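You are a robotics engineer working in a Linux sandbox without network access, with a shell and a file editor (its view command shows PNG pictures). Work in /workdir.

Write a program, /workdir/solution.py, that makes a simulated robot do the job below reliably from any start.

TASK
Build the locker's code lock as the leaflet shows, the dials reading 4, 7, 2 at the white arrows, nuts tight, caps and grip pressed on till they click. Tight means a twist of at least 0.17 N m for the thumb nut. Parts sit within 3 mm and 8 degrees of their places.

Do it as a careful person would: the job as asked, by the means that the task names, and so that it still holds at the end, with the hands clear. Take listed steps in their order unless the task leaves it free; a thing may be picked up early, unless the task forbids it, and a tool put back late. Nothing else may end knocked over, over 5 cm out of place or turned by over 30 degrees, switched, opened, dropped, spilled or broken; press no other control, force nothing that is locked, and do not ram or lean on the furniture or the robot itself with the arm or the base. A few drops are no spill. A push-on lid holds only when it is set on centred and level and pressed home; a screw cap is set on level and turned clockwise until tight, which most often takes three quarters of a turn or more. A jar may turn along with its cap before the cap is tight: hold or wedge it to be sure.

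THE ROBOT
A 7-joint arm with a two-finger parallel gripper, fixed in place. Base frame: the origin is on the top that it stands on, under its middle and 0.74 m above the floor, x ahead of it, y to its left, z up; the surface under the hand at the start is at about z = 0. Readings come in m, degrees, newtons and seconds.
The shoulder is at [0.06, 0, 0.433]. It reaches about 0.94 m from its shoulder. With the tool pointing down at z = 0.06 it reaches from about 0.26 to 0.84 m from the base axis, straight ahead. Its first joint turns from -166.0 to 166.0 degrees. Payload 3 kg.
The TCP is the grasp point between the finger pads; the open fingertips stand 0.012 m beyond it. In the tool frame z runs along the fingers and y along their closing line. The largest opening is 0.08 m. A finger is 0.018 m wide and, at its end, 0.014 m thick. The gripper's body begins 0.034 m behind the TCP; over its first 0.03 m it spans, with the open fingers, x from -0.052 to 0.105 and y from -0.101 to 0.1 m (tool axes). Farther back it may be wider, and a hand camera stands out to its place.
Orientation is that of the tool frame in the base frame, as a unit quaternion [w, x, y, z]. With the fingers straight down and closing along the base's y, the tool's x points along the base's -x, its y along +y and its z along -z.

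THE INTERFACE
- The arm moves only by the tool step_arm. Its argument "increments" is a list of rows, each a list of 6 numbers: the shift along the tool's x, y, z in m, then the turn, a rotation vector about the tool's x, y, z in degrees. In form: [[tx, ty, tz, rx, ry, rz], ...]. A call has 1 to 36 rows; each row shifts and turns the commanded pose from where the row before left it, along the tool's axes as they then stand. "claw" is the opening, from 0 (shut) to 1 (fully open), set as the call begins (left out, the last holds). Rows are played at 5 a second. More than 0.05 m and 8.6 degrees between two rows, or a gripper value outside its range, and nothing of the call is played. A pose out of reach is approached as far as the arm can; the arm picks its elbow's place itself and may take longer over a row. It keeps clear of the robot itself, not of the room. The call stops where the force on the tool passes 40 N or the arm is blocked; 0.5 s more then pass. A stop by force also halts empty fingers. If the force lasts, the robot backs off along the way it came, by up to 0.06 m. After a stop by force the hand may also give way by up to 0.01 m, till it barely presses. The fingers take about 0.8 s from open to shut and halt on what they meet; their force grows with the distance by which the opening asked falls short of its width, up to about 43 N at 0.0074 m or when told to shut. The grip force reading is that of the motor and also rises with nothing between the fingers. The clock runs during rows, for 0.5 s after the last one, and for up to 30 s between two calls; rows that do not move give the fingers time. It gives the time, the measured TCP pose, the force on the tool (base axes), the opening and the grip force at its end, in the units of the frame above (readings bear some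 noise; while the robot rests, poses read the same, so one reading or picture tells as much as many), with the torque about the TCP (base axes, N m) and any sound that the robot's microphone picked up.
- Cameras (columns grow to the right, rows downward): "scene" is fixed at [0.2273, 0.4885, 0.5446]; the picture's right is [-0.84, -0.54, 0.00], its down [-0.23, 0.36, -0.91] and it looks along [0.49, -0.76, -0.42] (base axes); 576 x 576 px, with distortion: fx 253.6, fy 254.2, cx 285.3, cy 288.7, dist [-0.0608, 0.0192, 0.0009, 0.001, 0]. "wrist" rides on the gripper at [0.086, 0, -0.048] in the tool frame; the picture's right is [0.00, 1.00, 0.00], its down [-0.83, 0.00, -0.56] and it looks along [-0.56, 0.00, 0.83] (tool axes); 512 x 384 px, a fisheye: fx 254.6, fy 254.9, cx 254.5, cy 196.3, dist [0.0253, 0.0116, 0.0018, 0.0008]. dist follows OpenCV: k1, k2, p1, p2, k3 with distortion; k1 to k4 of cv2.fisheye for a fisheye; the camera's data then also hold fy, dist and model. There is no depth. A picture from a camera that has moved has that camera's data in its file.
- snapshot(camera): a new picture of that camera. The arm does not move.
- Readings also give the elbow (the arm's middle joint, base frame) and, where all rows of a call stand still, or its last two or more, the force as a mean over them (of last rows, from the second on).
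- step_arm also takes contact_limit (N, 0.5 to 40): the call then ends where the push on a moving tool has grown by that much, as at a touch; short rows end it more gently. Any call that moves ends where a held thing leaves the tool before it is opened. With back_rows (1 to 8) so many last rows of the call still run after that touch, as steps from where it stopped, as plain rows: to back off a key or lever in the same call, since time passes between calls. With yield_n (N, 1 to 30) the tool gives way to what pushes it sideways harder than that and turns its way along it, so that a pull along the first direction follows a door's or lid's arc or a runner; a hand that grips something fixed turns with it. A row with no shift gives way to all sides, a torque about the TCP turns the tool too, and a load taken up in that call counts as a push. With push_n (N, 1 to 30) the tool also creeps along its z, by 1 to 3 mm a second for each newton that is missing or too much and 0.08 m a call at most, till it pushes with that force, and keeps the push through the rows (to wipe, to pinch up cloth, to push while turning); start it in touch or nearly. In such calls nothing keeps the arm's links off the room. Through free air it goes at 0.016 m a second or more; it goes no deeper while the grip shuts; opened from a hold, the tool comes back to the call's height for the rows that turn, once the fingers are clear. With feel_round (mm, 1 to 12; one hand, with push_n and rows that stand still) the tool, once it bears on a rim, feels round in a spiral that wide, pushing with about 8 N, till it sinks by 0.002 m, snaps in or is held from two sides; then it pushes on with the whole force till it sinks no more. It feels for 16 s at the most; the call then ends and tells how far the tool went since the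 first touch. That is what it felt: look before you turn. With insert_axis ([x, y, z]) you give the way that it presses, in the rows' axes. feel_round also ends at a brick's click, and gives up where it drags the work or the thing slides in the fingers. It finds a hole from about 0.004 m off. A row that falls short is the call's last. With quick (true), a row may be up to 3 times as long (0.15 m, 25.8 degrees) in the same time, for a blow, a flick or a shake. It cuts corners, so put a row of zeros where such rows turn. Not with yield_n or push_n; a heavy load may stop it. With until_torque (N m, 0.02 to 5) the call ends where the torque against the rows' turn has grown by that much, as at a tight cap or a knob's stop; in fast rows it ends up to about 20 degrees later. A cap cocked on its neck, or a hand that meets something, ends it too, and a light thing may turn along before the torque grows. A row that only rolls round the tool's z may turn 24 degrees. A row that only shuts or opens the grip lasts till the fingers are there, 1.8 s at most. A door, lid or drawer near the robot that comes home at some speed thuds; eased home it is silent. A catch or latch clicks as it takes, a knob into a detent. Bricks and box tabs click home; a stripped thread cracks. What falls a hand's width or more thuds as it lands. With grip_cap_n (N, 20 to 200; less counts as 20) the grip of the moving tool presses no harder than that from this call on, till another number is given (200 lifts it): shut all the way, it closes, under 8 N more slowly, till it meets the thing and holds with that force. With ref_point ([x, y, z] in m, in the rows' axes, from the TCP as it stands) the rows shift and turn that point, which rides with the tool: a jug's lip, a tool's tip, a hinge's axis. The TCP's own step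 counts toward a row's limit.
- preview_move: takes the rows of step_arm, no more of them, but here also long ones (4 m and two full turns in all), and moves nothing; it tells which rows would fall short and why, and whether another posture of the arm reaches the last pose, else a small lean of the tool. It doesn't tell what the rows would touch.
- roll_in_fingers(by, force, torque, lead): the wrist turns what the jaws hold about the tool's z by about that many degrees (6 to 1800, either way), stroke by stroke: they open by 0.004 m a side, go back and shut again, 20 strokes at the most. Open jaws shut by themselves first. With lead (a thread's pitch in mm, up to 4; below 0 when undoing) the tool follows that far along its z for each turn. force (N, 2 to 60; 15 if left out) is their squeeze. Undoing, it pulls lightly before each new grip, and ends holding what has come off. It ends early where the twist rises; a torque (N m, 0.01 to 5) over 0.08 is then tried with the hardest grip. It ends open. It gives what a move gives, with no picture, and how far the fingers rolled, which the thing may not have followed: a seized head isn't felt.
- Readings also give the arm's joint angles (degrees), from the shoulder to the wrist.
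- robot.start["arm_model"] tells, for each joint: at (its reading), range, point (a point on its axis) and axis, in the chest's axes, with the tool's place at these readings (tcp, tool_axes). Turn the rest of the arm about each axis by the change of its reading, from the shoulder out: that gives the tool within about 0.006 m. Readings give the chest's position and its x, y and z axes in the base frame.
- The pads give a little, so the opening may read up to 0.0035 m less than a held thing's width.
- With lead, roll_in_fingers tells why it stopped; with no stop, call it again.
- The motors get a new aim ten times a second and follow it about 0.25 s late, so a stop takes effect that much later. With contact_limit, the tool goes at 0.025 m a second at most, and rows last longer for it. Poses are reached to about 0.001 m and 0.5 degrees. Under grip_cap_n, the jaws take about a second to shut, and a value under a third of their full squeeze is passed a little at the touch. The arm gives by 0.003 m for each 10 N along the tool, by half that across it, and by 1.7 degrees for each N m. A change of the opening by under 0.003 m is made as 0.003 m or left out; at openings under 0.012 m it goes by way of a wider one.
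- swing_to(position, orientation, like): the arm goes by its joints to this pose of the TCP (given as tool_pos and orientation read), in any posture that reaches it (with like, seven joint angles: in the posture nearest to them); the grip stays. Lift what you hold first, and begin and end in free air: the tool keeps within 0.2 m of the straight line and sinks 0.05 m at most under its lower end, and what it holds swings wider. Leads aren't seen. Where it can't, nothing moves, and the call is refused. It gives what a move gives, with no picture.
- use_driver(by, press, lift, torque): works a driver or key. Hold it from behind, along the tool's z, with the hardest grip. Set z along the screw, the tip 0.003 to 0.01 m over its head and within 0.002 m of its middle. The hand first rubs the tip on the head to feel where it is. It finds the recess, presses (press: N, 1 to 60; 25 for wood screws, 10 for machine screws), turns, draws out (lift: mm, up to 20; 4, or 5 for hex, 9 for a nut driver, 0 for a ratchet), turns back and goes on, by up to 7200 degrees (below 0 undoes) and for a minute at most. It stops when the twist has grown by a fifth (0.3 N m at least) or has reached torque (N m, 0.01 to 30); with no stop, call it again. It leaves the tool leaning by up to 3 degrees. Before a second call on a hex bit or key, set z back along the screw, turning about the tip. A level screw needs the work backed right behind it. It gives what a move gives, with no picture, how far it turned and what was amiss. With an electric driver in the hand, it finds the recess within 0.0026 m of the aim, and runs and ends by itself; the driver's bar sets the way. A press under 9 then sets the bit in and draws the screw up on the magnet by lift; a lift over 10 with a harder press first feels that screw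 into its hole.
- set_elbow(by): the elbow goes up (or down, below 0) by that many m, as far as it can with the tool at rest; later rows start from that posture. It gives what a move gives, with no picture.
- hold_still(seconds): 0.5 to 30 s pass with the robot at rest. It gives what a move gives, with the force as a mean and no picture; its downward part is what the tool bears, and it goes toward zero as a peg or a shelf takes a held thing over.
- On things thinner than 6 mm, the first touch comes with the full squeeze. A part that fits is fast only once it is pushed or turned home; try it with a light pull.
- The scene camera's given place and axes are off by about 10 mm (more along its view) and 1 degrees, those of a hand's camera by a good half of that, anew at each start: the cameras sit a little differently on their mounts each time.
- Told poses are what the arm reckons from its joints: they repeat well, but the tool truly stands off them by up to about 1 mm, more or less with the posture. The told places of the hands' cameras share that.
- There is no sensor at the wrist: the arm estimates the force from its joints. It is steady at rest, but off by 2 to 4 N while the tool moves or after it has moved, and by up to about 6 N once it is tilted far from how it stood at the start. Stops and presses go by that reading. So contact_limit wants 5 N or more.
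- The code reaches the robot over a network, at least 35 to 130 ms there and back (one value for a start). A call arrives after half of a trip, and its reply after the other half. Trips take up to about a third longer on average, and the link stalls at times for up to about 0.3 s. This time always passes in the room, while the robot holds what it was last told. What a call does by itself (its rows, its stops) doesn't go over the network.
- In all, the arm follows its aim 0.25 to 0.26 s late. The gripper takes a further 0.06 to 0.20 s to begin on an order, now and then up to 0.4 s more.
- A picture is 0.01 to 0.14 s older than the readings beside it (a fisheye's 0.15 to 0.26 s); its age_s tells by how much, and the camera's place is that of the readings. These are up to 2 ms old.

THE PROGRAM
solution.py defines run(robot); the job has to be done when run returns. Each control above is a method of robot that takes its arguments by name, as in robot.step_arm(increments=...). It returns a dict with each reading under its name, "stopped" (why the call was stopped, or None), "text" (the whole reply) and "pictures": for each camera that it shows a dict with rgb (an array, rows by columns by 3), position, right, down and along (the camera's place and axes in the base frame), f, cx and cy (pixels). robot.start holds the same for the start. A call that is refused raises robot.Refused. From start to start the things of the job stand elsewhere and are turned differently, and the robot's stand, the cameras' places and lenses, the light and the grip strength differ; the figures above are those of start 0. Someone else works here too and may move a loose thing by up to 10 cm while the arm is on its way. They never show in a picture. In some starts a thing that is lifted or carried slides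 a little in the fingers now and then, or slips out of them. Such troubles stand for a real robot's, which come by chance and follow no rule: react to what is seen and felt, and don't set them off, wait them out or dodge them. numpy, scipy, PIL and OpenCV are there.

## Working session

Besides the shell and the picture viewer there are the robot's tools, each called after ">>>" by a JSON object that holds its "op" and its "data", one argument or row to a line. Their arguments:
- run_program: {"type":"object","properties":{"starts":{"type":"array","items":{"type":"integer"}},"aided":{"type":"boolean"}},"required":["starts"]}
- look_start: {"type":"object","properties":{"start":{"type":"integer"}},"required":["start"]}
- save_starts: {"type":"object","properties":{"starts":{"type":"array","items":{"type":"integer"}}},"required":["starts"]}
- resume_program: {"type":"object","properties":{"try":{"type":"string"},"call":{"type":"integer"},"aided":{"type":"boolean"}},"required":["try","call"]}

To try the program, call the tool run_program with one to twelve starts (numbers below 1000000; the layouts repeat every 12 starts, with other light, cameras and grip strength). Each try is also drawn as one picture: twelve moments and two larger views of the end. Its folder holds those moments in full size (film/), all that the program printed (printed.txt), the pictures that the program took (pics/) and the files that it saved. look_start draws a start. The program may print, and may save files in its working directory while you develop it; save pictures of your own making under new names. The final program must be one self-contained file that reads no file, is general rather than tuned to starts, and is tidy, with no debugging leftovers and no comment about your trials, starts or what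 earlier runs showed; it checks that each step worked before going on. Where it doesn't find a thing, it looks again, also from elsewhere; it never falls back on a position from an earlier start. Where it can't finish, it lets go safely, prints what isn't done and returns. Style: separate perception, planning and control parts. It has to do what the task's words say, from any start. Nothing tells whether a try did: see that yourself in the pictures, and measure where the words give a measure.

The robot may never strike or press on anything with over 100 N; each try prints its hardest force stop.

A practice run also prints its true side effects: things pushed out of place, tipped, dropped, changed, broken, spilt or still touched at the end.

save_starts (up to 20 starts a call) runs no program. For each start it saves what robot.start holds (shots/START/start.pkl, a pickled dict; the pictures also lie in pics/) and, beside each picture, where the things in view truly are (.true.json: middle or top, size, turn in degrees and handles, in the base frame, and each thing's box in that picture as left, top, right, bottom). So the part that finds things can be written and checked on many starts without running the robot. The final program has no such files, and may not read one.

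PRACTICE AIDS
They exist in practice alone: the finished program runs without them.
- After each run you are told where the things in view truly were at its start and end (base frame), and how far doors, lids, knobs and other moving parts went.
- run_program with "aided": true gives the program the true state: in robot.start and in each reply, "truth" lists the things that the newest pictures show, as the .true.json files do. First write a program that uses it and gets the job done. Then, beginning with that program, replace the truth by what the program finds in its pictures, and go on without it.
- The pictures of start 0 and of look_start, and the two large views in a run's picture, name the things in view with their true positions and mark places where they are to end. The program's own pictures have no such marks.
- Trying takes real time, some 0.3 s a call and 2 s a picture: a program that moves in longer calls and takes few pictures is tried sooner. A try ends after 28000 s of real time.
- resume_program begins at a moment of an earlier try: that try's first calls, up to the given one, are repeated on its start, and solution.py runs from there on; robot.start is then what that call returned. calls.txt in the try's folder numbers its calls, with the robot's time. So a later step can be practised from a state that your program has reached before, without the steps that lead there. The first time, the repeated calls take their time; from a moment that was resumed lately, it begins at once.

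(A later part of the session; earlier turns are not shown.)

```bash
cd /workdir && cat src/f_job.py
```

```text
class Job:
    """Goes through the leaflet's steps, checking each one and mending what goes wrong."""

    def __init__(self, robot):
        self.arm, self.eyes = Arm(robot), Eyes(robot)
        self.bench = None
        self.part = None
        self.held = None
        self.seated = {}
        self.fast = set()
        self.done = []

    # ------------------------------------------------------------------ moving and looking

    def load(self):
        return None if self.held is None else carry(self.held, self.part.kind.foot)

    def withdraw(self):
        """Rises straight up till the hand and what it holds are clear of all things."""
        arm = self.arm
        height = self.bench.clear_heights([arm.pose], self.load())[0]
        arm.move(at_height(arm.pose, max(height, arm.pose[2, 3])), stride=12)

    def swing_round(self, goal):
        """Takes the empty hand up and swings it to a pose near the goal."""
        arm, bench = self.arm, self.bench
        height = SWING_HEIGHT + 1.5 * max(arm.skew - 60, 0)
        arm.move(*bench.route(arm.pose, bench.swing_pose(arm.pose, max(height, arm.pose[2, 3]))))
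        if arm.stopped or arm.pose[2, 3] < height - 10:
            self.withdraw()
            arm.travel(at_height(arm.pose, height))
        arm.swing(bench.swing_pose(goal, max(height, goal[2, 3])))

    def go(self, goal, **options):
        """Travels to the goal over all things, with whatever is in the hand."""
        arm = self.arm
        try:
            if self.held is None and (arm.skew > 40 or turns_far(arm.pose, goal)):
                self.swing_round(goal)
            arm.travel(*self.bench.route(arm.pose, goal, self.load()), **options)
        except Setback:
            if self.held is None:
                self.bench.failed.append(goal)
            raise

    def look(self):
        return self.eyes.look(self.arm.pose, self.arm.opening)

    def look_at(self, target, height, slants, swing=0.0):
        """A picture of the target, taken with the empty hand wide open."""
        for rise in (0, 40, -25):
            views = self.bench.views(target, height + rise, slants, heading_of(self.arm.pose) + swing)
            if views:
                self.go(views[0], claw=1.0)
                return self.look()
        raise Setback('there is no place to look from')

    def find_door(self):
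        """Finds the door from afar, then calibrates the hand's camera on it."""
        arm = self.arm
        rough, _ = spot_door(self.eyes.overview(), (100, 900, -700, 700))
        places = [rough[:3, 3], *(place_at(bearing, 480, 0) for bearing in (0, 50, -50))]
        for place, swing in itertools.product(places, (0, 60)):
            arm.travel(at_height(arm.pose, 340), claw=1.0)
            arm.swing(at_height(viewpoint(place, bearing_of(place) + swing, 15, 300, 5), 340))
            door = locate_door(self.look(), around(place, 300))
            if door is None:
                continue
            self.bench = Bench(door)
            arm.swing(self.bench.swing_pose(tool_pose(door[:3, 3], heading_of(arm.pose)), 2 * SWING_HEIGHT))
            views = [view for x, heading in ((-100, 90), (100, 90), (0, 180), (100, 270), (-100, 270), (0, 0))
                     for view in self.bench.views(carry(door, (x, 0, 20)), 170, (22, 14, 35), yaw_of(door) + heading)[:1]]
            pictures = []
            for view in sorted(views, key=heading_of):
                self.go(view)
                pictures.append(self.look())
            door = self.eyes.calibrate(pictures, door)
            if door is not None:
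                self.bench = Bench(door)
                return
        raise Setback('the door was not found')

    def find_door_again(self):
        """Finds the door, with all that is built onto it, after it has been shifted."""
        bench = self.bench
        built = [(part.kind.shape, inverse(bench.door.pose) @ part.pose) for part in bench.built]
        for swing in (0, 120, -120):
            picture = self.look_at(bench.door.place, 250, (14, 24, 0), swing)
            door = locate_door(picture, around(bench.door.place, 300), built)
            if door is not None:
                bench.move_door(at_height(door, bench.door.place[2]))
                return

    def review(self, picture, box):
        """Brings the list of loose parts up to date with what a picture shows in a box of the board's frame."""
        bench = self.bench
        screens = bench.screens()
        judged = [part for part in bench.loose if in_view(picture, part, screens)]
        bench.update(spot_parts(picture, bench.board, box, screens, judged), judged)

    def survey(self, kinds):
        """Looks over the board, and again from elsewhere, till all parts of the kinds are known."""
        bench = self.bench
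        rounds = ((250, 0, grid(-280, 280, 30, 30, 280)), (190, 180, grid(-340, 340, -55, 115, 170)))
        for height, swing, spots in rounds:
            targets = list(carry(bench.board, spots))
            while targets and any(map(bench.lacks, kinds)):
                targets.sort(key=lambda target: length(target - self.arm.pose[:3, 3]))
                with contextlib.suppress(Setback):
                    self.review(self.look_at(targets.pop(0), height, (24, 14, 35), swing), np.array(BOARD) + (-20, 20, -20, 20))

    def inspect(self, part):
        """Looks at a part from straight above; returns it as it is found there."""
        bench, kind = self.bench, part.kind
        for swing in (0, 120):
            picture = self.look_at(part.place, 170 if kind.long else 125, (0, 8, -8, 16, -16, 25), swing)
            self.review(picture, around(carry(inverse(bench.board), part.place), 60 + kind.radius))
            part = next((other for other in bench.loose if other.kind is kind and length(other.place - part.place) < 15), None)
            if part is None:
                raise Setback(f'the {kind.name} is no longer where it was seen')
            pose = orient(picture, part, bench.screens()) if kind in (WHEEL, DIAL) else part.pose
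            if pose is not None:
                part.pose = pose
                return part
        raise Setback(f'the turn of the {kind.name} could not be read')

    def see_door(self, picture, seat, screens=()):
        """Brings the door's pose up to date, most exactly at a seat; the screens may hide some of it."""
        bench = self.bench
        pose, quality = refine(picture, DOOR.shape, bench.door.pose, (0.4, 0.4, 0.15, 0.05, 0.05, 0.2), (7, 5, 4, 3, 2, 1.5, 1.5),
                               bench.screens(bench.door) + list(screens), bench.door.pose @ seat)
        if quality < 0.55:
            raise DoorMoved('the door is not where it was')
        bench.move_door(levelled(pose @ seat) @ inverse(seat))

    # ------------------------------------------------------------------ handling

    def reach_round(self, part, tool):
        """Lowers the open jaws over a part."""
        arm, kind = self.arm, part.kind
        if arm.lower(tool, kind.height - kind.lowest_tips + 2) > 2.5 and arm.sink(tool, TOUCH) > 2.5 or arm.off(tool) > 4:
            self.bench.failed.append(tool)
            raise Setback(f'the fingers met something beside the {kind.name}')
        if arm.stopped:
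            arm.rise(1)

    def hover(self, part, tool):
        """Takes the open jaws to just over a grasp of a part. Returns a picture from there."""
        kind = part.kind
        self.go(shift(z=kind.height - kind.lowest_tips + 10) @ tool, claw=(kind.width + 2 * JAW_GAP) / FULL_OPENING)
        return self.look()

    def grasp(self, part, tool):
        """Takes a loose part with the tool at this pose, after a last look at it."""
        kind, picture = part.kind, self.hover(part, tool)
        pose, quality = fit_standing(picture, part, self.bench.screens(), self.bench.board)
        if quality < kind.least - 0.1 or length(pose[:2, 3] - part.place[:2]) > 5:
            raise Setback(f'the {kind.name} has been moved')
        tool, part.pose = pose @ inverse(part.pose) @ tool, pose
        self.reach_round(part, tool)
        self.arm.jaws(0)
        self.bench.loose.remove(part)
        self.part, self.held = part, centred(kind, inverse(self.arm.pose) @ pose)
        self.check_grip(kind)

    def check_grip(self, kind):
        if not -4 < self.arm.opening - kind.width < 2:
            raise Setback(f'the {kind.name} is not in the fingers as it should be')

    def see_held(self, picture):
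        """Measures how the part sits in the fingers."""
        kind = self.part.kind
        self.check_grip(kind)
        held, quality = fit_held(picture, kind, self.held)
        if quality < kind.least - 0.15:
            raise Setback(f'the {kind.name} has shifted in the fingers')
        self.held = held

    def let_go(self):
        """Opens the jaws a little and lifts them clear."""
        self.arm.jaws(self.arm.opening + 9)
        self.held = None
        self.withdraw()

    def set_down(self, spot, tool):
        """Puts the part in the hand on a spot of the board."""
        part = self.part
        self.go(shift(z=14) @ tool)
        self.check_grip(part.kind)
        self.arm.lower(shift(z=-3) @ tool, 8)
        part.pose = at_height(levelled(self.arm.pose @ self.held), spot[2, 3])
        self.bench.loose.append(part)
        self.let_go()
        return part

    def pick_up(self, step):
        """Takes a part for the step, by way of a handier spot if need be. Returns the tool's pose at the seat."""
        bench, kind = self.bench, step.kind
        self.survey([kind])
        parts = [part for part in bench.loose if part.kind is kind]
        if not parts:
            raise Setback(f'no {kind.name} was found')
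        part = self.inspect(min(parts, key=lambda part: length(part.place - bench.door.place)))
        if bench.grasp_for(part, step, heading_of(self.arm.pose)) is None:
            way = bench.way_nearer(part, step, heading_of(self.arm.pose))
            if way is None:
                raise Setback(f'the {kind.name} lies where it cannot be taken')
            spot, up, down = way
            self.grasp(part, up)
            part = self.inspect(self.set_down(spot, down))
        plan = bench.grasp_for(part, step, heading_of(self.arm.pose))
        if plan is None:
            raise Setback(f'there is no way to take the {kind.name} to its seat')
        self.grasp(part, plan[0])
        return plan[1]

    # ------------------------------------------------------------------ placing

    def seat_of(self, step):
        """Where the step's part belongs; the grip goes with the bolt, which has some play."""
        if step.kind is GRIP:
            return self.seated[STEPS[0]].pose @ inverse(BOLT_SEAT) @ step.seat
        return self.bench.door.pose @ step.seat

    def aim(self, step, tool):
        """Holds the part over its seat and looks. Returns the tool's pose with the part seated."""
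        self.go(shift(z=step.rise + 14) @ tool)
        picture = self.look()
        self.see_held(picture)
        in_hand = [(step.kind.shape, picture.tool @ self.held)]
        self.see_door(picture, step.seat, in_hand)
        if step.kind is GRIP:
            bolt = self.seated[STEPS[0]]
            bolt.pose = fit_post(picture, self.bench.door.pose @ BOLT_SEAT, self.bench.screens(bolt) + in_hand)
        goal = self.seat_of(step)
        if not step.kind.round:
            tool = turn(z=yaw_of(goal) - yaw_of(tool @ self.held)) @ tool
        return shift(*(goal[:3, 3] - (tool @ self.held)[:3, 3])) @ tool

    def insert(self, step, tool):
        """Lowers the part into its place, feeling about where it catches. Tells whether it went in."""
        arm, kind = self.arm, step.kind
        deep = shift(z=-2) @ tool
        left = arm.lower(deep, step.rise + 4) - 2
        for _ in range(3):
            if left > kind.proud + 1.5:
                left = arm.sink(deep, NUDGE) - 2
            if left <= kind.proud + 1.5:
                return True
            for trial in wiggles(kind, deep, self.held, left < step.rise - 1.4):
                arm.move(at_height(trial, arm.pose[2, 3] + 2), stride=3)
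                now = arm.sink(trial, TOUCH) - 2
                self.check_grip(kind)
                if now < left - 1.2:
                    deep, left = trial, now
                    break
            else:
                break
        if left > kind.proud + 1.5:
            arm.move(at_height(deep, arm.pose[2, 3] + 1), stride=3)
            arm.push(NUDGE, feel_round=4)
        return arm.pose[2, 3] - tool[2, 3] <= kind.proud + 1.5

    def straighten(self, pose, goal):
        """Turns the wheel or dial in the jaws on its pin, from a pose to the goal's heading."""
        pin = shift(*pose[:3, 3])
        self.arm.move(pin @ turn(z=yaw_of(goal) - yaw_of(pose)) @ inverse(pin) @ self.arm.pose, rest=3)

    def place(self, step):
        """Takes a part and sets it on its seat."""
        kind, tool = step.kind, self.pick_up(step)
        for _ in range(2):
            tool = self.aim(step, tool)
            if self.insert(step, tool):
                break
        else:
            raise Setback(f'{step.name} would not go in')
        self.check_grip(kind)
        if kind in (WHEEL, DIAL):
            self.straighten(self.arm.pose @ self.held, self.seat_of(step))
        self.part.pose = self.seat_of(step)
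        self.seated[step] = self.part
        self.bench.built.append(self.part)
        self.let_go()

    # ------------------------------------------------------------------ fastening

    def screw_on(self, step):
        """Runs the nut down its stud, stroke by stroke, and tightens it. Tells whether the twist was enough."""
        arm, nut, half = self.arm, self.seated[step], NUT_STROKE / 2

        def grasp_pose():
            place = carry(self.seat_of(step), (0, 0, NUT.tips + FINGER_TIP + 1.5))
            return tool_pose(place, bearing_of(place) + np.mean(HEADING_RANGE))

        self.see_door(self.hover(nut, shift(z=NUT.proud) @ grasp_pose()), step.seat)
        tool = grasp_pose()
        self.reach_round(nut, shift(z=2) @ tool)
        start, left, stops = 0, NUT.proud, 0
        for stroke in range(int(360 * (NUT.proud + 4) / NUT_PITCH / NUT_STROKE)):
            here = shift(z=max(left - 5, 0)) @ tool
            if not arm.roll(here, start, half, 8, claw=0.0, until_torque=NUT_TWIST + 0.05):
                if 'torque' not in arm.stopped:
                    raise Setback(arm.stopped)
                stops += 1
                if stops == 2:
                    break
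                arm.roll(arm.pose, 0, 35, 8)
            self.check_grip(NUT)
            arm.jaws(NUT.width + 2 * JAW_GAP)
            reached = untwist(inverse(here) @ arm.pose)[5]
            left -= NUT_PITCH * (reached - start) / 360
            start = -half + 11 * stroke % 30
            arm.roll(here, reached, start, 20)
        arm.jaws(NUT.width + 2 * JAW_GAP)
        return stops == 2

    def press_on(self, step):
        """Presses a cap or the grip home with the shut fingertips. Tells whether it clicked."""
        arm, kind = self.arm, step.kind
        over = tool_pose(carry(self.seat_of(step), (0, 0, kind.face + FINGER_TIP)), heading_of(arm.pose))
        self.go(shift(z=12) @ over, claw=0.0)
        arm.lower(shift(z=-2) @ over, kind.proud + 5)
        for force in PRESSES:
            if 'snap' not in arm.heard:
                arm.push(force)
        if 'snap' not in arm.heard:
            arm.move(shift(z=-8) @ arm.pose, stride=0.7)
        arm.rise(6)
        return 'snap' in arm.heard

    # ------------------------------------------------------------------ checking

    def see_seated(self, step, swing):
        """The pose in which the step's part is seen to sit, or None."""
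        bench, kind, part = self.bench, step.kind, self.seated[step]
        picture = self.look_at(part.place, 170 if kind.long else 125, (30, 22, 38) if kind.round else (0, 8, 16), swing)
        self.see_door(picture, step.seat)
        spreads = (1 if kind is GRIP else 0.3,) * 2 + (3, 0.01, 0.01) if kind.round else (2, 2, 0.3, 0.01, 0.01)
        pose, quality = max((fit_part(picture, Part(kind, shift(z=lift) @ self.seat_of(step)), bench.screens(part), spreads)
                             for lift in {0, kind.proud / 2, kind.proud}), key=lambda fit: fit[1])
        if quality < kind.least - 0.1:
            return None
        return orient(picture, Part(kind, pose), bench.screens(part)) if kind in (WHEEL, DIAL) else pose

    def trim(self, step):
        """Takes hold of a seated wheel or dial and turns it to its place."""
        part = self.seated[step]
        plans = self.bench.grasps(part, self.seat_of(step), part.kind.leans, part.kind.tips, heading_of(self.arm.pose))
        if plans:
            tool = inverse(self.bench.door.pose) @ plans[0][0]
            self.see_door(self.hover(part, shift(z=10) @ plans[0][0]), step.seat)
            self.reach_round(part, self.bench.door.pose @ tool)
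            self.arm.jaws(0)
            self.straighten(part.pose, self.seat_of(step))
            self.let_go()

    def confirm(self, step):
        """Checks by eye, from other sides too, that the part sits in its place, and mends it if not."""
        part, kind, seen = self.seated[step], step.kind, []
        for swing in (0, 120, -120):
            pose = self.see_seated(step, swing)
            if pose is None:
                continue
            error = untwist(inverse(self.seat_of(step)) @ pose)
            if kind in (WHEEL, DIAL) and length(error[:3]) < 2.5 and 3.5 < abs(error[5]) < 15 and not seen:
                part.pose = self.seat_of(step) @ turn(z=error[5])
                self.trim(step)
            elif step.fulfilled(error):
                part.pose = pose
                return
            seen.append(pose)
        if kind.round and seen:
            self.fast.discard(step)
        elif len(seen) > 1 or not seen and self.lies_loose(step):
            self.unseat(step, seen)
        raise Setback(f'{step.name} is not seen in its place')

    def lies_loose(self, step):
        """Whether a part that was set on its seat is found elsewhere."""
        bench, part = self.bench, self.seated[step]
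        bench.built.remove(part)
        self.survey([part.kind])
        found = not bench.lacks(part.kind)
        bench.built.append(part)
        return found

    def unseat(self, step, poses):
        """Counts a part as loose again, at the last of the poses in which it was seen."""
        self.bench.built.remove(self.seated.pop(step))
        self.bench.loose += [Part(step.kind, pose) for pose in poses[-1:]]
        self.fast.discard(step)

    # ------------------------------------------------------------------ the whole job

    def fit(self, step):
        """Carries a step through from wherever it stands."""
        if step not in self.seated:
            self.arm.heard = ''
            self.place(step)
        if step.kind.round and step not in self.fast:
            fast = self.screw_on(step) if step.kind is NUT else 'snap' in self.arm.heard or self.press_on(step)
            self.withdraw()
            if not fast:
                raise Setback(f'{step.name} is not fast yet')
            self.fast.add(step)
        self.confirm(step)

    def free_hand(self):
        """Sets down what the hand holds and lifts it clear."""
        arm = self.arm
        if self.held is not None and arm.opening > 5:
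            self.withdraw()
            way = self.bench.way_down(self.part, self.held)
            if way is None:
                raise Setback(f'there is no room to set the {self.part.kind.name} down')
            self.set_down(*way)
        elif arm.opening > 5 and arm.gripping:
            self.let_go()
        self.held = None
        self.withdraw()

    def persist(self, step):
        """Tries a step several times over. Tells whether it is done."""
        setback = None
        for _ in range(ATTEMPTS):
            try:
                if setback is not None:
                    self.free_hand()
                if isinstance(setback, DoorMoved):
                    self.find_door_again()
                self.fit(step)
                return True
            except Setback as trouble:
                setback = trouble
                print(f'{step.name}: {trouble}')
        return False

    def build(self):
        self.find_door()
        self.survey(KINDS)
        for step in STEPS[len(self.done):]:
            if not self.persist(step):
                return
            self.done.append(step)
        for step in STEPS:
            if step.kind is DIAL and not self.persist(step):
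                self.done.remove(step)

    def finish(self):
        """Lets go safely, takes the hand clear and tells how the job stands."""
        if self.bench is not None:
            for _ in range(3):
                with contextlib.suppress(Setback):
                    self.free_hand()
                    self.go(self.bench.swing_pose(self.arm.pose, SWING_HEIGHT + 50))
                    break
        missing = [step.name for step in STEPS if step not in self.done]
        print('Not done: ' + ', '.join(missing) if missing else 'The lock is built.')


def run(robot):
    job = Job(robot)
    try:
        job.build()
    except Setback as setback:
        print(setback)
    job.finish()
```

```bash
cd /workdir && cat dev/log.py dev/sum.py dev/ed.py dev/off.py dev/show.py build.sh dev/x10.py; cat runs/029_start32/printed.txt | head -150
```

```text
# ---------------------------------------------------------------- dev hooks
import pickle, os, time, traceback
LOG = open('log.txt', 'w')
def fmt(v): return ' '.join('%.1f' % x for x in np.ravel(v))
_print = print
def log(*a): _print(*a, file=LOG, flush=True)
def print(*a): _print(*a); log('  PRINT', *a)
N = {'pic': 0, 'call': 0, 'time': 0}
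_look = Eyes.look
def look(self, tool, opening):
    p = _look(self, tool, opening); N['call'] += 1; N['pic'] += 1
    import sys
    f = sys._getframe(2); name = f.f_code.co_name
    if name in ('look_at', 'hover'): name = f.f_back.f_code.co_name
    pickle.dump({'data': p.data, 'opening': p.opening, 'tool': p.tool, 'pose': p.pose}, open('p%d.pkl' % N['pic'], 'wb'))
    log('  pic', N['pic'], name, 'c%d' % N['call'], 'J', ' '.join('%.0f' % j for j in N.get('J', ())))
    return p
Eyes.look = look
_note = Arm.note
def note(self, reply):
    _note(self, reply); self.reply = reply; N['call'] += 1; N['time'] = reply['time']; N['J'] = reply['joint angles']
    heard = [l for l in reply['text'].splitlines() if l.startswith('heard')]
    if heard or (self.stopped and 'changed by as much' not in self.stopped): log('    !! t%.0f' % N['time'], self.stopped, heard, 'op %.1f' % self.opening, 'at', fmt(self.pose[:3, 3]))
Arm.note = note
def tl(T): return '%s h%.0f(rel %.0f) lean %.0f' % (fmt(T[:3, 3]), heading_of(T), heading_of(T) - bearing_of(T[:3, 3]), lean_of(T))
_travel = Arm.travel
def travel(self, *goals, **o):
    b = self.pose; jb = self.reply.get('joint angles')
    try: _travel(self, *goals, **o)
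    except Setback as e:
        log('    TRAVEL', e, 'from', tl(b), jb, 'to', tl(goals[-1]), 'at', tl(self.pose), self.reply['text'][:600].replace('\n', ' | ')); raise
Arm.travel = travel
_fit_held = fit_held
def fit_held(picture, kind, held):
    T, q = _fit_held(picture, kind, held); log('    held', fmt(held[:3, 3]), 'change', fmt(untwist(T @ inverse(held))), 'q %.2f' % q); return T, q
_sink = Arm.sink
def sink(self, goal, limit):
    r = _sink(self, goal, limit); log('    sink', limit, 'err', fmt(self.pose[:3, 3] - goal[:3, 3]), 'F', fmt(self.reply['wrist_force']), 'stop' if self.stopped else ''); return r
Arm.sink = sink
_push = Arm.push
def push(self, force, **o):
    b = self.pose; _push(self, force, **o); log('    push', force, o, fmt(self.pose[:3, 3] - b[:3, 3]), 'F', fmt(self.reply['wrist_force']))
Arm.push = push
_refine = refine
def refine(picture, shape, pose, spreads, windows=(4, 3, 2, 1.5, 1.5), screens=(), pivot=None):
    import sys
    T, q = _refine(picture, shape, pose, spreads, windows, screens, pivot)
    name = sys._getframe(1).f_code.co_name
    if name.startswith('see_'):
        pv = pose if pivot is None else pivot
        log('   ', name, fmt(untwist(inverse(pv) @ T @ inverse(pose) @ pv)), 'q %.2f' % q)
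    return T, q
_fit_part = fit_part
def fit_part(picture, part, *a, **k):
    import sys
    T, q = _fit_part(picture, part, *a, **k)
    name = sys._getframe(1).f_code.co_name
    if name == '<genexpr>': name = sys._getframe(2).f_code.co_name
    if name not in ('spot_parts', 'orient', '<listcomp>'): log('    fit', name, fmt(untwist(inverse(part.pose) @ T)), 'q %.2f' % q)
    return T, q
_orient = orient
def orient(picture, part, screens):
    T = _orient(picture, part, screens); log('    orient', T is not None and fmt(untwist(inverse(part.pose) @ T))); return T
_update = Bench.update
def update(self, seen, judged):
    old = list(self.loose); _update(self, seen, judged)
    def d(p): return '%s(%s)' % (p.kind.name, ' '.join('%.0f' % v for v in carry(inverse(self.board), p.place)))
    def diff(A, B): return [d(p) for p in A if not any(o.kind is p.kind and length(o.place - p.place) < 6 for o in B)]
    if diff(old, self.loose) or diff(self.loose, old): log('    gone', diff(old, self.loose), 'new', diff(self.loose, old))
Bench.update = update
ALL = {k.name: k for k in (*KINDS, DOOR)}
def pack(ps): return [(p.kind.name if p.kind.name in ALL else ('b' if p.kind is BATTENS[BOLT] else 'c'), p.pose) for p in ps]
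def unpack(ps): return [Part({**ALL, 'b': BATTENS[BOLT], 'c': BATTENS[COVER]}[n], T) for n, T in ps]
_fit = Job.fit
def fit(self, step):
    b = self.bench; i = STEPS.index(step)
    if not os.path.exists('state%d.pkl' % i):
        pickle.dump((self.eyes.mounts, self.eyes.correction, b.board, b.door.pose, pack(b.loose), pack(b.built), pack(b.battens)), open('state%d.pkl' % i, 'wb'))
    log('STEP', i, step.name, 'call~%d t %.1f' % (N['call'], N['time']))
    try: _fit(self, step)
    except Setback as e:
        log('  SETBACK', e); raise
Job.fit = fit
_post = fit_post
def fit_post(picture, bolt, screens):
    T = _post(picture, bolt, screens); log('    post', fmt(untwist(inverse(bolt) @ T))); return T
_roll = Arm.roll
def roll(self, tool, start, end, pace, **o):
    r = _roll(self, tool, start, end, pace, **o)
    if end > start: log('    roll %.0f>%.0f' % (start, end), fmt(untwist(inverse(tool) @ self.pose)), 'F', fmt(self.reply['wrist_force']), 'T %.2f' % self.reply['torque'][2], 'op %.1f' % self.opening, 'J', ' '.join('%.0f' % j for j in self.joints))
    return r
Arm.roll = roll
_swing = Arm.swing
def swing(self, goal):
    j = self.joints; _swing(self, goal)
    if abs(j[[2, 4]]).max() > 60 or self.skew > 15 or self.off(goal) > 3: log('    SWING from', fmt(j), 'to', fmt(self.joints), 'off %.1f' % self.off(goal))
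Arm.swing = swing
_run = run
def run(robot):
    if os.path.exists('/workdir/dev/resume.txt') and robot.start['time'] > 0:
        f = open('/workdir/dev/resume.txt').read().strip(); i = int(f.split('state')[-1].split('.')[0])
        def find_door(self):
            self.eyes.mounts, self.eyes.correction, board, door, loose, built, battens = pickle.load(open(f, 'rb'))
            b = self.bench = Bench(board); b.door.pose = door; b.loose, b.built, b.battens = unpack(loose), unpack(built), unpack(battens)
            self.done = STEPS[:i]; self.seated = dict(zip(STEPS, b.built)); self.fast = {s for s in self.done if s.kind.round}
        Job.find_door = find_door
    try: _run(robot)
    except Exception:
        log(traceback.format_exc()); print('CRASH', traceback.format_exc()[-300:])
import sys,re,glob
for d in sorted(glob.glob('/workdir/runs/%s*'%sys.argv[1])):
    print('==',d.split('/')[-1]); step=''
    for l in open(d+'/log.txt'):
        l=l.rstrip()
        if l.startswith('STEP'): step=l; continue
        if re.search(sys.argv[2] if len(sys.argv)>2 else 'PRINT|TRAVEL|Trace|push|left the tool|thud',l):
            if step: print(step); step=''
            print(l[:int(sys.argv[3]) if len(sys.argv)>3 else 170])
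def sub(p,a,b):
    p='/workdir/src/'+p if '/' not in p else p
    s=open(p).read(); assert s.count(a)==1,(p,s.count(a),a); open(p,'w').write(s.replace(a,b))
def between(p,a,b,new):
    p='/workdir/src/'+p if '/' not in p else p
    s=open(p).read(); i=s.index(a); j=len(s) if b is None else s.index(b,i+1); open(p,'w').write(s[:i]+new+s[j:])
import glob,pickle,sys,time,json
from PIL import Image
for f in sorted(glob.glob('/workdir/src/[a-z]_*.py')): exec(compile(open(f).read(),f,'exec'))
M0=shift(86,0,-47.15);M0[:3,:3]=Rotation.from_matrix([[0,-.8268,-.5625],[1,0,0],[0,-.5625,.8268]]).as_matrix()
def wp(data,opening=80,mount=None):
    p=Picture(data,opening);p.tool=p.told@inverse(M0);p.pose=p.tool@(M0 if mount is None else mount);return p
def L(run,n,mount=None):
    d=pickle.load(open(f'/workdir/runs/{run}/{n}.pkl','rb'));return wp(d['r']['pictures']['wrist'],d['last']['opening']*1000,mount)
def draw(p,items,scale=3,at=None,size=(400,300)):
    if at is not None:
        c=p.pixels(np.array(at,float));M=np.array([[scale,0,size[0]/2-c[0]*scale],[0,scale,size[1]/2-c[1]*scale]])
    else: M=np.array([[scale,0,0],[0,scale,0.]]);size=tuple(int(v*scale) for v in p.image.shape[1::-1])
    im=cv2.warpAffine(p.data['rgb'],M,tuple(size),flags=cv2.INTER_CUBIC)
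    for sh,T in items:
        P,_=sh.edges(carry(inverse(T),p.eye));uv=p.pixels(carry(T,P))
        for u in uv@M[:,:2].T+M[:,2]:
            if np.all(np.abs(u)<1e4):cv2.circle(im,(int(u[0]*16),int(u[1]*16)),11,(255,0,255),-1,cv2.LINE_AA,4)
    return im
def sheet(ims,cols,name='/tmp/l1.png'):
    ims=list(ims);ims+=[ims[0]*0]*(-len(ims)%cols)
    Image.fromarray(np.vstack([np.hstack(ims[i:i+cols]) for i in range(0,len(ims),cols)])).save(name)
np.set_printoptions(precision=2,suppress=True,linewidth=160)
def P(run,n):
    d=pickle.load(open(glob.glob(f'/workdir/runs/{run}*')[0]+f'/{n}.pkl','rb'));p=Picture(d['data'],d['opening']);p.tool=d['tool'];p.pose=d['pose'];return p
def S(run,n):
    return pickle.load(open(glob.glob(f'/workdir/runs/{run}*')[0]+f'/state{n}.pkl','rb'))
LAY=[(BOLT, -315, 120, 6, 0), (COVER, 260, 155, 8, 0), (WHEEL, -190, -40, 0, 50), (WHEEL, -190, 30, 0, -35), (WHEEL, -190, 100, 0, 100),
 (DIAL, 190, 60, 0, 20), (DIAL, 260, 60, 0, -80), (DIAL, 330, 60, 0, 130), (CAP, 190, -15, 0, 0), (CAP, 250, -15, 0, 0), (CAP, 310, -15, 0, 0),
 (NUT, -270, 40, 0, 0), (NUT, -335, 40, 0, 0), (GRIP, -270, -30, 0, 0)]
def C(s,n):
    door,mount,told=pickle.load(open('/workdir/dev/cal18.pkl','rb'))[s]
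    p=P(f'018_start{s}',n);p.tool=p.told@inverse(told);p.pose=p.tool@mount;return p,door
exec(open('/workdir/dev/off.py').read())
ims=[]
for n in sys.argv[2:]:
    p=P(sys.argv[1],'p'+n); ims.append(p.data['rgb'])
sheet(ims,3 if len(ims)>4 else 2)
#!/bin/bash
# build.sh [extra dev file]
cd /workdir; cat src/[a-z]_*.py $@ > solution.py

def screw_on(self, step):
    arm, nut, half = self.arm, self.seated[step], 100
    place = carry(self.seat_of(step), (0, 0, NUT.tips + FINGER_TIP + 1.5))
    tool = tool_pose(place, bearing_of(place) + 45)
    self.hover(nut, shift(z=NUT.proud) @ tool)
    self.reach_round(nut, shift(z=2) @ tool)
    def series(tag, angles):
        out = []
        for a, b in zip(angles, angles[1:]):
            _roll(arm, tool, a, b, 13); out.append((arm.opening, arm.reply['torque'][2]))
        print(tag, 'op', ' '.join('%.2f' % o for o, t in out)); print('    T', ' '.join('%.2f' % t for o, t in out))
    _roll(arm, tool, 0, -100, 20)
    for stroke in range(14):
        arm.jaws(0); o = arm.opening
        if stroke in (2, 13): series('fine %d %.2f' % (stroke, o), list(range(-100, -25, 4))); _roll(arm, tool, -28, 100, 13)
        else: series('%d %.2f' % (stroke, o), [-100, -50, 0, 50, 100])
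        if stroke == 13: series('back', list(range(100, 40, -4))); series('fwd', list(range(44, 140, 8)))
        arm.jaws(34); _roll(arm, tool, 100, -100, 20)
    raise SystemExit
Job.screw_on = screw_on
0 22.40 op 22.40 22.40 22.40 22.40
    T 0.06 -0.03 -0.04 -0.08
1 23.20 op 23.20 23.20 23.20 23.20
    T -0.11 -0.02 -0.02 -0.02
fine 2 22.40 op 22.40 22.40 22.40 22.40 22.40 22.40 22.40 22.40 22.40 22.40 22.40 22.40 22.40 22.40 22.40 22.40 22.40 22.40
    T -0.09 -0.07 0.07 -0.01 0.01 -0.02 -0.21 0.02 -0.15 -0.10 -0.12 -0.11 -0.03 -0.04 0.08 -0.03 -0.13 0.11
3 23.20 op 23.00 23.00 23.00 23.00
    T -0.10 0.02 0.06 0.10
the left nut: the robot refused a move: row 1 steps farther than a row can; nothing moved
0 22.60 op 22.40 22.40 22.40 22.40
    T 0.01 0.03 -0.08 -0.15
1 23.20 op 23.20 23.20 23.20 23.20
    T -0.06 -0.04 -0.01 -0.22
fine 2 23.20 op 23.20 23.20 23.20 23.20 23.20 23.20 23.20 23.20 23.20 23.20 23.20 23.20 23.20 23.20 23.20 23.20 23.20 23.20
    T -0.03 -0.09 -0.01 -0.07 -0.08 -0.04 -0.28 0.03 -0.08 -0.02 -0.09 -0.11 -0.07 -0.02 0.07 -0.04 0.05 -0.13
3 22.30 op 22.20 22.20 22.20 22.20
    T 0.00 0.00 0.03 0.10
the left nut: the robot refused a move: row 1 steps farther than a row can; nothing moved
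0 23.20 op 23.20 23.20 23.20 23.20
    T -0.17 -0.05 0.02 0.00
1 22.40 op 22.40 22.40 22.40 22.40
    T 0.02 -0.12 0.05 0.02
fine 2 22.70 op 22.70 22.70 22.70 22.70 22.70 22.70 22.70 22.70 22.70 22.70 22.70 22.70 22.70 22.70 22.70 22.70 22.70 22.70
    T -0.07 0.03 -0.09 -0.05 0.03 -0.09 0.04 -0.01 -0.15 -0.05 -0.09 -0.09 0.00 0.04 -0.11 -0.06 0.01 0.04
3 22.40 op 22.60 22.90 23.00 22.20
    T -0.08 -0.06 -0.25 0.09
4 23.20 op 22.40 22.70 23.00 22.20
    T -0.21 0.10 -0.11 0.09
5 23.00 op 22.60 22.70 23.00 22.20
    T 0.11 0.11 -0.11 -0.02
6 23.00 op 22.60 22.70 23.00 22.20
    T 0.01 0.27 0.21 0.00
7 23.20 op 22.60 22.70 23.00 22.20
    T -0.37 0.33 0.16 0.22
8 23.20 op 22.60 22.60 23.00 22.20
    T -0.20 0.45 0.07 0.04
9 23.20 op 22.60 22.60 23.00 22.20
    T -0.18 0.38 -0.16 -0.13
10 23.20 op 22.60 22.60 23.20 22.20
    T -0.12 0.55 -0.03 0.08
11 23.20 op 22.60 22.60 23.00 22.20
    T 0.03 0.02 -0.05 0.14
12 23.00 op 22.60 22.60 23.20 22.20
    T -0.11 0.44 -0.16 0.00
fine 13 23.00 op 23.20 23.00 22.80 22.60 22.30 22.30 22.60 22.90 23.00 23.20 23.00 22.80 22.60 22.30 22.20 22.60 22.80 23.00
    T 0.21 0.14 -0.03 -0.10 0.12 0.28 0.17 0.27 0.32 0.28 0.07 0.07 0.03 0.12 0.20 0.34 0.44 0.29
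back op 22.60 22.80 23.00 23.20 23.00 22.80 22.60 22.30 22.20 22.60 22.80 22.90 23.00 23.00
    T -0.18 -0.36 -0.43 -0.22 -0.27 -0.08 0.01 -0.10 -0.31 -0.48 -0.31 -0.32 -0.32 -0.16
fwd op 23.00 22.40 22.30 22.90 23.20 22.80 22.30 22.60 23.00 23.00 22.60
    T 0.00 0.07 0.30 0.11 0.21 0.16 0.18 0.27 0.37 0.08 -0.04
the left nut: the robot refused a move: row 1 steps farther than a row can; nothing moved
0 23.00 op 22.70 22.40 23.20 22.30
    T 0.02 0.43 0.10 0.13
1 23.00 op 22.70 22.40 23.20 22.30
    T -0.08 0.18 0.25 -0.08
fine 2 23.00 op 23.20 23.00 22.90 22.60 22.30 22.20 22.40 22.80 23.00 23.20 23.00 22.90 22.60 22.30 22.20 22.40 22.80 23.00
    T 0.25 0.18 -0.07 0.12 0.09 0.19 0.42 0.29 0.35 0.20 0.03 0.08 0.08 0.02 0.29 0.36 0.24 0.35
3 23.00 op 22.80 22.40 23.20 22.30
    T 0.13 0.29 0.00 -0.23
4 23.00 op 22.80 22.40 23.20 22.30
    T 0.03 0.33 0.00 -0.23
5 23.00 op 22.80 22.30 23.20 22.30
    T -0.11 0.25 0.11 -0.27
6 23.00 op 22.80 22.30 23.20 22.40
    T -0.12 0.25 -0.02 -0.07
7 22.90 op 22.90 22.30 23.20 22.40
    T -0.01 0.45 0.17 -0.32
8 22.90 op 22.90 22.30 23.20 22.40
    T -0.16 0.20 0.29 -0.11
9 22.90 op 22.90 22.30 23.20 22.40
    T -0.08 0.36 0.17 -0.08
10 22.90 op 22.90 22.30 23.20 22.60
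    T -0.05 0.30 0.04 0.01
11 22.90 op 22.90 22.30 23.20 22.60
    T -0.08 0.42 -0.14 -0.25
12 22.90 op 22.90 22.30 23.20 22.60
    T 0.07 0.05 0.29 -0.05
fine 13 22.80 op 23.00 23.20 23.00 22.80 22.60 22.30 22.30 22.60 22.80 23.00 23.20 23.00 22.90 22.60 22.30 22.20 22.40 22.80
    T 0.31 0.10 0.04 -0.03 0.01 -0.03 0.36 0.32 0.24 0.16 0.34 0.02 0.02 0.04 0.01 0.21 0.15 0.27
back op 22.90 23.00 23.20 23.00 22.80 22.40 22.30 22.30 22.60 22.90 23.00 23.20 23.00 22.80
    T -0.32 -0.13 -0.17 -0.17 -0.09 0.05 -0.11 -0.34 -0.30 -0.52 -0.14 -0.43 -0.03 0.04
fwd op 23.20 22.80 22.30 22.60 23.00 23.00 22.60 22.30 22.80 23.20 22.90
    T 0.08 0.23 0.09 0.36 0.20 0.07 0.04 0.23 0.47 0.21 -0.05
the left nut: the robot refused a move: row 1 steps farther than a row can; nothing moved
0 22.80 op 23.00 22.30 23.00 22.60
    T 0.15 0.12 0.15 0.04
1 22.80 op 23.00 22.30 23.00 22.60
    T 0.09 0.32 0.18 -0.02
fine 2 22.90 op 23.20 23.20 23.00 22.90 22.60 22.30 22.20 22.40 22.70 22.90 23.00 23.00 22.80 22.60 22.30 22.20 22.30 22.70
    T 0.29 0.37 0.15 -0.01 0.01 -0.18 0.35 0.35 0.22 0.23 0.25 0.21 0.08 0.05 -0.03 0.11 0.32 0.41
3 22.90 op 23.30 22.70 22.80 23.00
    T -0.01 0.06 0.29 0.06
4 22.30 op 23.20 22.60 22.70 23.00
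    T 0.13 -0.06 0.33 0.00
5 22.30 op 23.20 22.60 22.70 23.00
    T 0.23 0.13 0.39 0.15
6 22.30 op 23.20 22.60 22.70 23.00
    T 0.28 -0.16 0.27 0.07
7 22.30 op 23.20 22.60 22.60 23.00
    T 0.32 0.14 0.36 0.09
8 22.20 op 23.00 22.60 22.60 23.00
    T 0.13 -0.15 0.29 0.06
9 22.20 op 23.20 22.60 22.60 23.00
    T 0.12 -0.09 0.44 -0.03
10 22.20 op 23.00 22.60 22.60 23.00
    T 0.28 0.04 0.51 -0.02
11 22.20 op 23.00 22.60 22.60 23.00
    T 0.45 -0.09 0.34 -0.05
12 22.20 op 23.00 22.60 22.60 23.20
    T 0.27 0.11 0.21 -0.03
fine 13 22.20 op 22.30 22.80 23.00 23.20 23.20 22.90 22.70 22.40 22.20 22.30 22.70 22.90 23.20 23.20 22.90 22.70 22.30 22.20
    T 0.46 0.49 0.32 0.35 0.33 0.09 -0.02 0.08 0.33 0.43 0.28 0.28 0.23 0.19 0.21 -0.06 0.01 0.25
back op 23.00 22.90 22.60 22.30 22.20 22.30 22.60 22.90 23.20 23.20 23.00 22.80 22.40 22.30
    T -0.19 0.05 -0.01 0.13 -0.13 -0.30 -0.23 0.08 -0.10 -0.11 0.00 0.09 0.21 -0.21
fwd op 22.70 23.20 22.90 22.30 22.30 23.00 23.20 22.70 22.20 22.70 23.20
    T 0.34 0.34 0.01 0.04 0.34 0.25 0.09 0.04 0.38 0.34 0.31
the left nut: the robot refused a move: row 1 steps farther than a row can; nothing moved
0 22.20 op 23.00 22.70 22.60 23.20
    T 0.40 0.01 0.20 0.25
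1 22.20 op 23.00 22.70 22.60 23.20
    T 0.29 -0.16 0.46 0.09
fine 2 22.20 op 22.30 22.70 22.90 23.20 23.20 23.00 22.80 22.40 22.20 22.30 22.60 22.90 23.00 23.20 22.90 22.70 22.40 22.20
    T 0.34 0.33 0.33 0.28 0.06 -0.04 0.09 -0.16 0.29 0.36 0.28 0.26 0.29 0.03 0.05 -0.10 -0.11 0.15
3 22.30 op 23.00 22.80 22.40 23.20
    T 0.10 0.11 0.22 0.07
4 22.20 op 22.90 22.80 22.30 23.20
    T 0.33 0.04 0.58 0.22
5 22.20 op 22.90 22.80 22.30 23.20
    T 0.21 -0.08 0.38 0.27
6 22.30 op 22.90 22.80 22.30 23.00
    T 0.44 0.09 0.30 0.25
7 22.30 op 22.90 22.80 22.30 23.20
    T 0.10 -0.04 0.38 0.14
8 22.40 op 22.90 22.80 22.30 23.00
    T 0.33 0.06 0.29 0.16
9 22.40 op 22.90 22.80 22.30 23.00
    T 0.31 0.07 0.43 0.14
10 22.40 op 22.80 22.80 22.30 23.20
    T 0.38 -0.04 0.30 0.36
11 22.40 op 22.90 22.90 22.30 23.00
    T 0.24 0.01 0.25 0.02
12 22.30 op 22.90 22.90 22.30 23.20
    T 0.43 0.00 0.18 0.27
fine 13 22.30 op 22.20 22.40 22.80 23.00 23.20 23.20 22.90 22.70 22.30 22.20 22.40 22.80 23.00 23.00 23.00 22.90 22.60 22.30
    T 0.33 0.52 0.21 0.21 0.16 0.20 -0.06 -0.07 -0.03 0.15 0.39 0.41 0.20 0.02 0.20 0.15 -0.10 -0.11
back op 22.80 22.40 22.20 22.10 22.20 22.40 22.70 22.80 22.60 22.10 21.80 21.40 0.00 0.00
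    T -0.02 0.08 -0.30 -0.17 -0.41 -0.23 -0.48 -0.40 -0.09 -0.13 -0.18 -0.16 -0.09 0.03
fwd op 0.00 0.00 0.00 0.00 0.00 0.00 0.00 0.00 0.00 0.00 0.00
    T 0.11 -0.01 0.15 -0.01 0.15 0.07 0.07 0.21 -0.04 -0.01 0.19
the left nut: the robot refused a move: row 1 steps farther than a row can; nothing moved
```

```bash
cd /workdir && rm -f dev/resume.txt && ./build.sh dev/log.py && python3 dev/sum.py 028 'held|orient False|PRINT' 140 | awk '!/change 0.0 0.0 0.0/' | head -150; cat dev/boltfit.py
```

```text
== 028_start40
STEP 0 the bolt call~39 t 87.3
    held 4.9 -23.9 30.7 change -0.2 0.0 -0.2 -0.0 -0.2 0.3 q 0.61
STEP 1 the left wheel call~60 t 139.3
    held -0.6 0.1 27.0 change -0.1 0.1 -0.0 -0.0 -0.1 -0.1 q 0.72
STEP 2 the middle wheel call~81 t 180.6
    held 0.1 -0.0 28.3 change -0.2 0.0 -0.2 0.0 -0.1 0.0 q 0.70
STEP 3 the right wheel call~102 t 221.6
    held 0.2 0.1 28.0 change -0.0 0.1 0.1 -0.0 -0.1 -0.0 q 0.68
STEP 4 the cover call~123 t 266.2
    held -0.2 -0.0 13.1 change 0.1 0.1 -0.1 0.0 -0.1 0.1 q 0.87
STEP 5 the left nut call~143 t 310.4
  PRINT the left nut: the left nut is not seen in its place
STEP 6 the right nut call~230 t 537.3
    held -0.0 -0.0 14.0 change -0.0 0.0 -0.2 0.0 -0.0 -0.0 q 0.89
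STEP 7 the left dial call~310 t 764.3
    held -0.5 0.0 13.0 change 0.1 0.0 0.2 0.0 0.2 0.1 q 0.74
STEP 8 the middle dial call~331 t 805.5
    held -0.4 -0.0 13.8 change 1.3 0.0 -0.5 0.0 1.1 0.2 q 0.78
STEP 9 the right dial call~356 t 855.2
    held 0.0 -0.0 13.4 change 0.1 -0.0 0.1 -0.0 0.1 -0.1 q 0.72
STEP 10 the left cap call~382 t 908.9
    held -0.8 0.0 13.9 change -0.0 0.0 -0.1 -0.0 -0.0 -0.0 q 0.77
STEP 11 the middle cap call~407 t 952.2
    held -0.1 -0.0 14.4 change -0.1 0.0 -0.6 0.0 -0.1 -0.0 q 0.87
STEP 12 the right cap call~433 t 1000.5
    held -0.6 -0.0 14.1 change 0.1 -0.0 0.1 0.0 0.0 0.0 q 0.71
STEP 13 the grip call~472 t 1069.4
    held 0.2 0.0 21.6 change 2.5 0.0 -0.3 -0.0 -11.3 0.0 q 0.91
STEP 9 the right dial call~512 t 1136.0
  PRINT The lock is built.
== 028_start43
STEP 0 the bolt call~60 t 115.1
    held 14.9 21.9 26.1 change -0.2 0.0 -0.2 0.0 -0.5 0.2 q 0.72
STEP 1 the left wheel call~81 t 163.6
    held 0.4 0.1 27.9 change -0.2 0.1 -0.2 -0.0 -0.1 0.7 q 0.68
STEP 2 the middle wheel call~99 t 199.6
    orient False
    orient False
  PRINT the middle wheel: the turn of the wheel could not be read
STEP 2 the middle wheel call~107 t 218.4
    orient False
    held 0.0 0.0 28.1 change -0.1 0.1 0.0 -0.0 -0.0 0.6 q 0.69
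STEP 3 the right wheel call~134 t 278.3
    held 0.1 -0.1 27.6 change 0.0 0.1 0.2 -0.0 -0.0 0.4 q 0.69
STEP 4 the cover call~158 t 324.7
    held 17.3 -0.0 20.2 change 0.3 0.2 0.0 -0.0 0.0 0.0 q 0.84
STEP 5 the left nut call~182 t 368.9
  PRINT the left nut: the thumb nut lies where it cannot be taken
STEP 5 the left nut call~197 t 429.3
  PRINT the left nut: the thumb nut lies where it cannot be taken
STEP 5 the left nut call~200 t 447.4
  PRINT the left nut: the thumb nut lies where it cannot be taken
STEP 5 the left nut call~203 t 465.0
  PRINT the left nut: the thumb nut lies where it cannot be taken
STEP 5 the left nut call~206 t 482.8
  PRINT the left nut: the thumb nut lies where it cannot be taken
STEP 5 the left nut call~209 t 501.3
  PRINT the left nut: the thumb nut lies where it cannot be taken
STEP 5 the left nut call~212 t 520.6
  PRINT the left nut: the thumb nut lies where it cannot be taken
STEP 5 the left nut call~215 t 539.2
  PRINT the left nut: the thumb nut lies where it cannot be taken
  PRINT Not done: the left nut, the right nut, the left dial, the middle dial, the right dial, the left cap, the middle cap, the right cap, 
== 028_start44
STEP 0 the bolt call~35 t 69.4
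    held 18.3 -8.7 34.4 change 0.2 -0.0 0.0 0.0 0.2 0.3 q 0.63
    !! t132 stopped in row 12: it sank and bears again, or is held from two sides; the commanded pose is now the measured one [] op 9.4 at 5
STEP 1 the left wheel call~68 t 138.5
    orient False
    orient False
  PRINT the left wheel: the turn of the wheel could not be read
STEP 1 the left wheel call~75 t 162.7
    orient False
    held 0.3 0.1 27.3 change -0.3 0.0 -0.3 -0.0 -0.1 -0.0 q 0.57
STEP 2 the middle wheel call~97 t 209.4
    held -0.7 -0.1 27.7 change 0.1 0.0 0.1 0.0 -0.0 -0.0 q 0.55
STEP 3 the right wheel call~118 t 251.6
    held -0.3 -0.1 27.8 change -2.9 0.0 2.1 -0.0 -0.6 -0.1 q 0.62
    !! t314 stopped in row 12: it sank and bears again, or is held from two sides; the commanded pose is now the measured one [] op 12.7 at 
    held -3.6 -0.0 29.9 change 0.1 0.0 0.0 -0.0 0.0 -0.0 q 0.62
    !! t353 stopped in row 12: it sank and bears again, or is held from two sides; the commanded pose is now the measured one [] op 12.7 at 
  PRINT the right wheel: the right wheel would not go in
STEP 3 the right wheel call~186 t 372.3
    held -0.2 0.1 27.5 change -0.0 -0.0 -0.1 0.0 -0.0 0.0 q 0.61
    !! t428 stopped in row 12: it sank and bears again, or is held from two sides; the commanded pose is now the measured one [] op 12.9 at 
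    held -0.2 0.1 27.4 change -0.2 -0.0 -0.2 0.0 -0.1 0.0 q 0.60
  PRINT the right wheel: the right wheel would not go in
STEP 3 the right wheel call~252 t 494.0
    held 0.9 -0.0 28.2 change -0.0 -0.0 -0.1 0.0 0.0 -0.0 q 0.64
STEP 4 the cover call~272 t 533.1
    held 19.8 -0.0 11.9 change -0.5 0.1 0.0 -0.0 -0.1 0.1 q 0.81
STEP 5 the left nut call~291 t 571.1
    held 0.0 -0.0 13.2 change -0.1 0.1 -0.2 -0.0 0.0 0.0 q 0.83
STEP 6 the right nut call~372 t 797.7
    held -0.5 -0.0 13.7 change 0.2 0.1 5.2 -0.0 1.8 -0.0 q 0.87
  PRINT the right nut: the right nut is not seen in its place
STEP 7 the left dial call~482 t 1090.0
    held 0.2 -0.0 13.3 change 0.1 0.0 0.1 -0.0 0.2 0.1 q 0.70
STEP 8 the middle dial call~507 t 1140.6
    held -0.1 -0.0 13.8 change -0.0 -0.0 -0.1 0.0 -0.1 -1.0 q 0.59
    !! t1209 stopped in row 12: it sank and bears again, or is held from two sides; the commanded pose is now the measured one [] op 39.6 at
    held -0.1 -0.0 13.7 change -0.0 0.0 -0.0 -0.0 -9.6 -0.4 q 0.63
    !! t1243 stopped in row 12: it sank and bears again, or is held from two sides; the commanded pose is now the measured one [] op 39.6 at
STEP 9 the right dial call~591 t 1276.0
    held -0.1 0.0 12.8 change -0.2 0.1 -0.2 -0.0 0.1 -0.1 q 0.65
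STEP 10 the left cap call~631 t 1360.1
    held 0.3 0.0 13.6 change -0.7 0.1 0.0 -0.0 0.0 0.0 q 0.91
STEP 11 the middle cap call~656 t 1403.1
    held 0.1 -0.0 14.1 change 0.0 0.0 0.1 -0.0 0.0 0.0 q 0.93
STEP 12 the right cap call~681 t 1446.3
    held 0.0 0.0 14.1 change -0.1 0.1 1.3 -0.0 0.2 0.0 q 0.93
STEP 13 the grip call~710 t 1501.6
    held -0.3 -0.0 21.5 change -2.4 0.0 0.8 -0.0 0.9 -0.0 q 0.96
STEP 9 the right dial call~769 t 1600.6
  PRINT The lock is built.
== 028_start45
STEP 0 the bolt call~34 t 67.9
    held 2.4 -26.0 28.0 change -0.2 0.1 -0.2 -0.1 -0.2 -0.2 q 0.76
STEP 1 the left wheel call~52 t 115.0
    held 0.2 -0.0 28.0 change 0.0 0.2 0.2 -0.0 -0.0 0.0 q 0.74
STEP 2 the middle wheel call~73 t 154.0
    held 0.2 -0.0 28.6 change -0.1 0.2 -0.0 -0.0 -0.1 0.0 q 0.71
STEP 3 the right wheel call~114 t 227.1
    held 0.1 0.0 27.7 change 0.6 0.1 -1.4 -0.0 -0.8 0.4 q 0.67
STEP 4 the cover call~135 t 271.9
    held 0.3 0.0 12.9 change -0.2 0.1 -0.1 -0.0 -0.2 0.0 q 0.85
STEP 5 the left nut call~156 t 315.7
    held -0.1 -0.0 12.9 change 0.1 0.1 0.1 0.0 -0.0 -0.0 q 0.98
  PRINT the left nut: the left nut is not seen in its place
STEP 6 the right nut call~240 t 531.5
    !! t581 stopped in row 7: the held thing left the tool; the commanded pose is now the measured one [] op 0.0 at 261.4 524.3 87.6
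    TRAVEL stopped in row 7: the held thing left the tool; the commanded pose is now the measured one from 241.7 600.0 26.1 h134(rel 61) lea
  SETBACK stopped in row 7: the held thing left the tool; the commanded pose is now the measured one
  PRINT the right nut: stopped in row 7: the held thing left the tool; the commanded pose is now the measured one
STEP 6 the right nut call~267 t 581.6
    held -0.4 0.0 14.1 change -0.0 0.0 -0.1 -0.0 -0.0 0.0 q 0.83
  PRINT the right nut: the right nut is not fast yet
STEP 7 the left dial call~412 t 1045.8
    held 0.1 0.0 13.5 change 0.1 -0.0 0.2 -0.0 0.2 0.0 q 0.71
STEP 8 the middle dial call~434 t 1090.1
    held -0.5 0.0 13.5 change 2.9 -0.0 -1.5 -0.0 1.0 0.6 q 0.78
STEP 9 the right dial call~461 t 1142.0
    held -0.0 -0.0 13.8 change 0.2 0.0 0.3 -0.0 0.1 -0.1 q 0.73
STEP 10 the left cap call~490 t 1198.6
    held 0.0 0.0 13.6 change -0.0 0.1 -0.0 -0.0 -0.0 0.0 q 0.79
STEP 11 the middle cap call~516 t 1241.8
    held 0.3 -0.0 13.5 change 0.0 -0.0 0.0 0.0 -0.0 -0.0 q 0.77
STEP 12 the right cap call~541 t 1285.8
    held -0.1 0.0 14.4 change 0.3 0.0 -0.6 -0.0 -1.9 -0.0 q 0.79
exec(open('/workdir/dev/off.py').read())
import re
for d in sorted(glob.glob('/workdir/runs/%s*'%sys.argv[1])):
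    run=d.split('/')[-1]; lines=open(d+'/log.txt').read().splitlines(); step=0; out=[]
    for i,l in enumerate(lines):
        if l.startswith('STEP'): step=int(l.split()[1])
        m=re.match(r'  pic (\d+) aim',l)
        if m and 1<=step<=3:
            st=S(run,step); p=P(run,'p'+m[1]); b=Bench(st[2]); b.door.pose=st[3]; b.built=[Part({k.name:k for k in KINDS}[n],T) for n,T in st[5]]
            held=p.tool@shift(0,0,28)@turn(x=180); sc=[(WHEEL.shape,held)]
            pose,q=refine(p,DOOR.shape,b.door.pose,(0.4,0.4,0.15,0.05,0.05,0.2),(7,5,4,3,2,1.5,1.5),b.screens(b.door)+sc,b.door.pose@STEPS[step].seat); b.move_door(levelled(pose@STEPS[step].seat)@inverse(STEPS[step].seat))
            bolt=b.built[0]; e0=untwist(inverse(b.door.pose@BOLT_SEAT)@bolt.pose)
            T,qb=refine(p,BOLT.shape,bolt.pose,(1,1,.05,.01,.01,1),screens=b.screens(bolt)+sc)
            f=carry(inverse(b.door.pose)@T,(PINS[step-1][0],23.6,7))-(*PINS[step-1],0)
            s=[float(x.split()[5]) for x in lines[i:i+6] if x.startswith('    sink')][:2]
            print(run,step,'before',e0[[0,1,5]].round(1),'now',untwist(inverse(b.door.pose@BOLT_SEAT)@T)[[0,1,5]].round(1),'q%.2f'%qb,'finger',f[:2].round(1),'sinks',s)
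```

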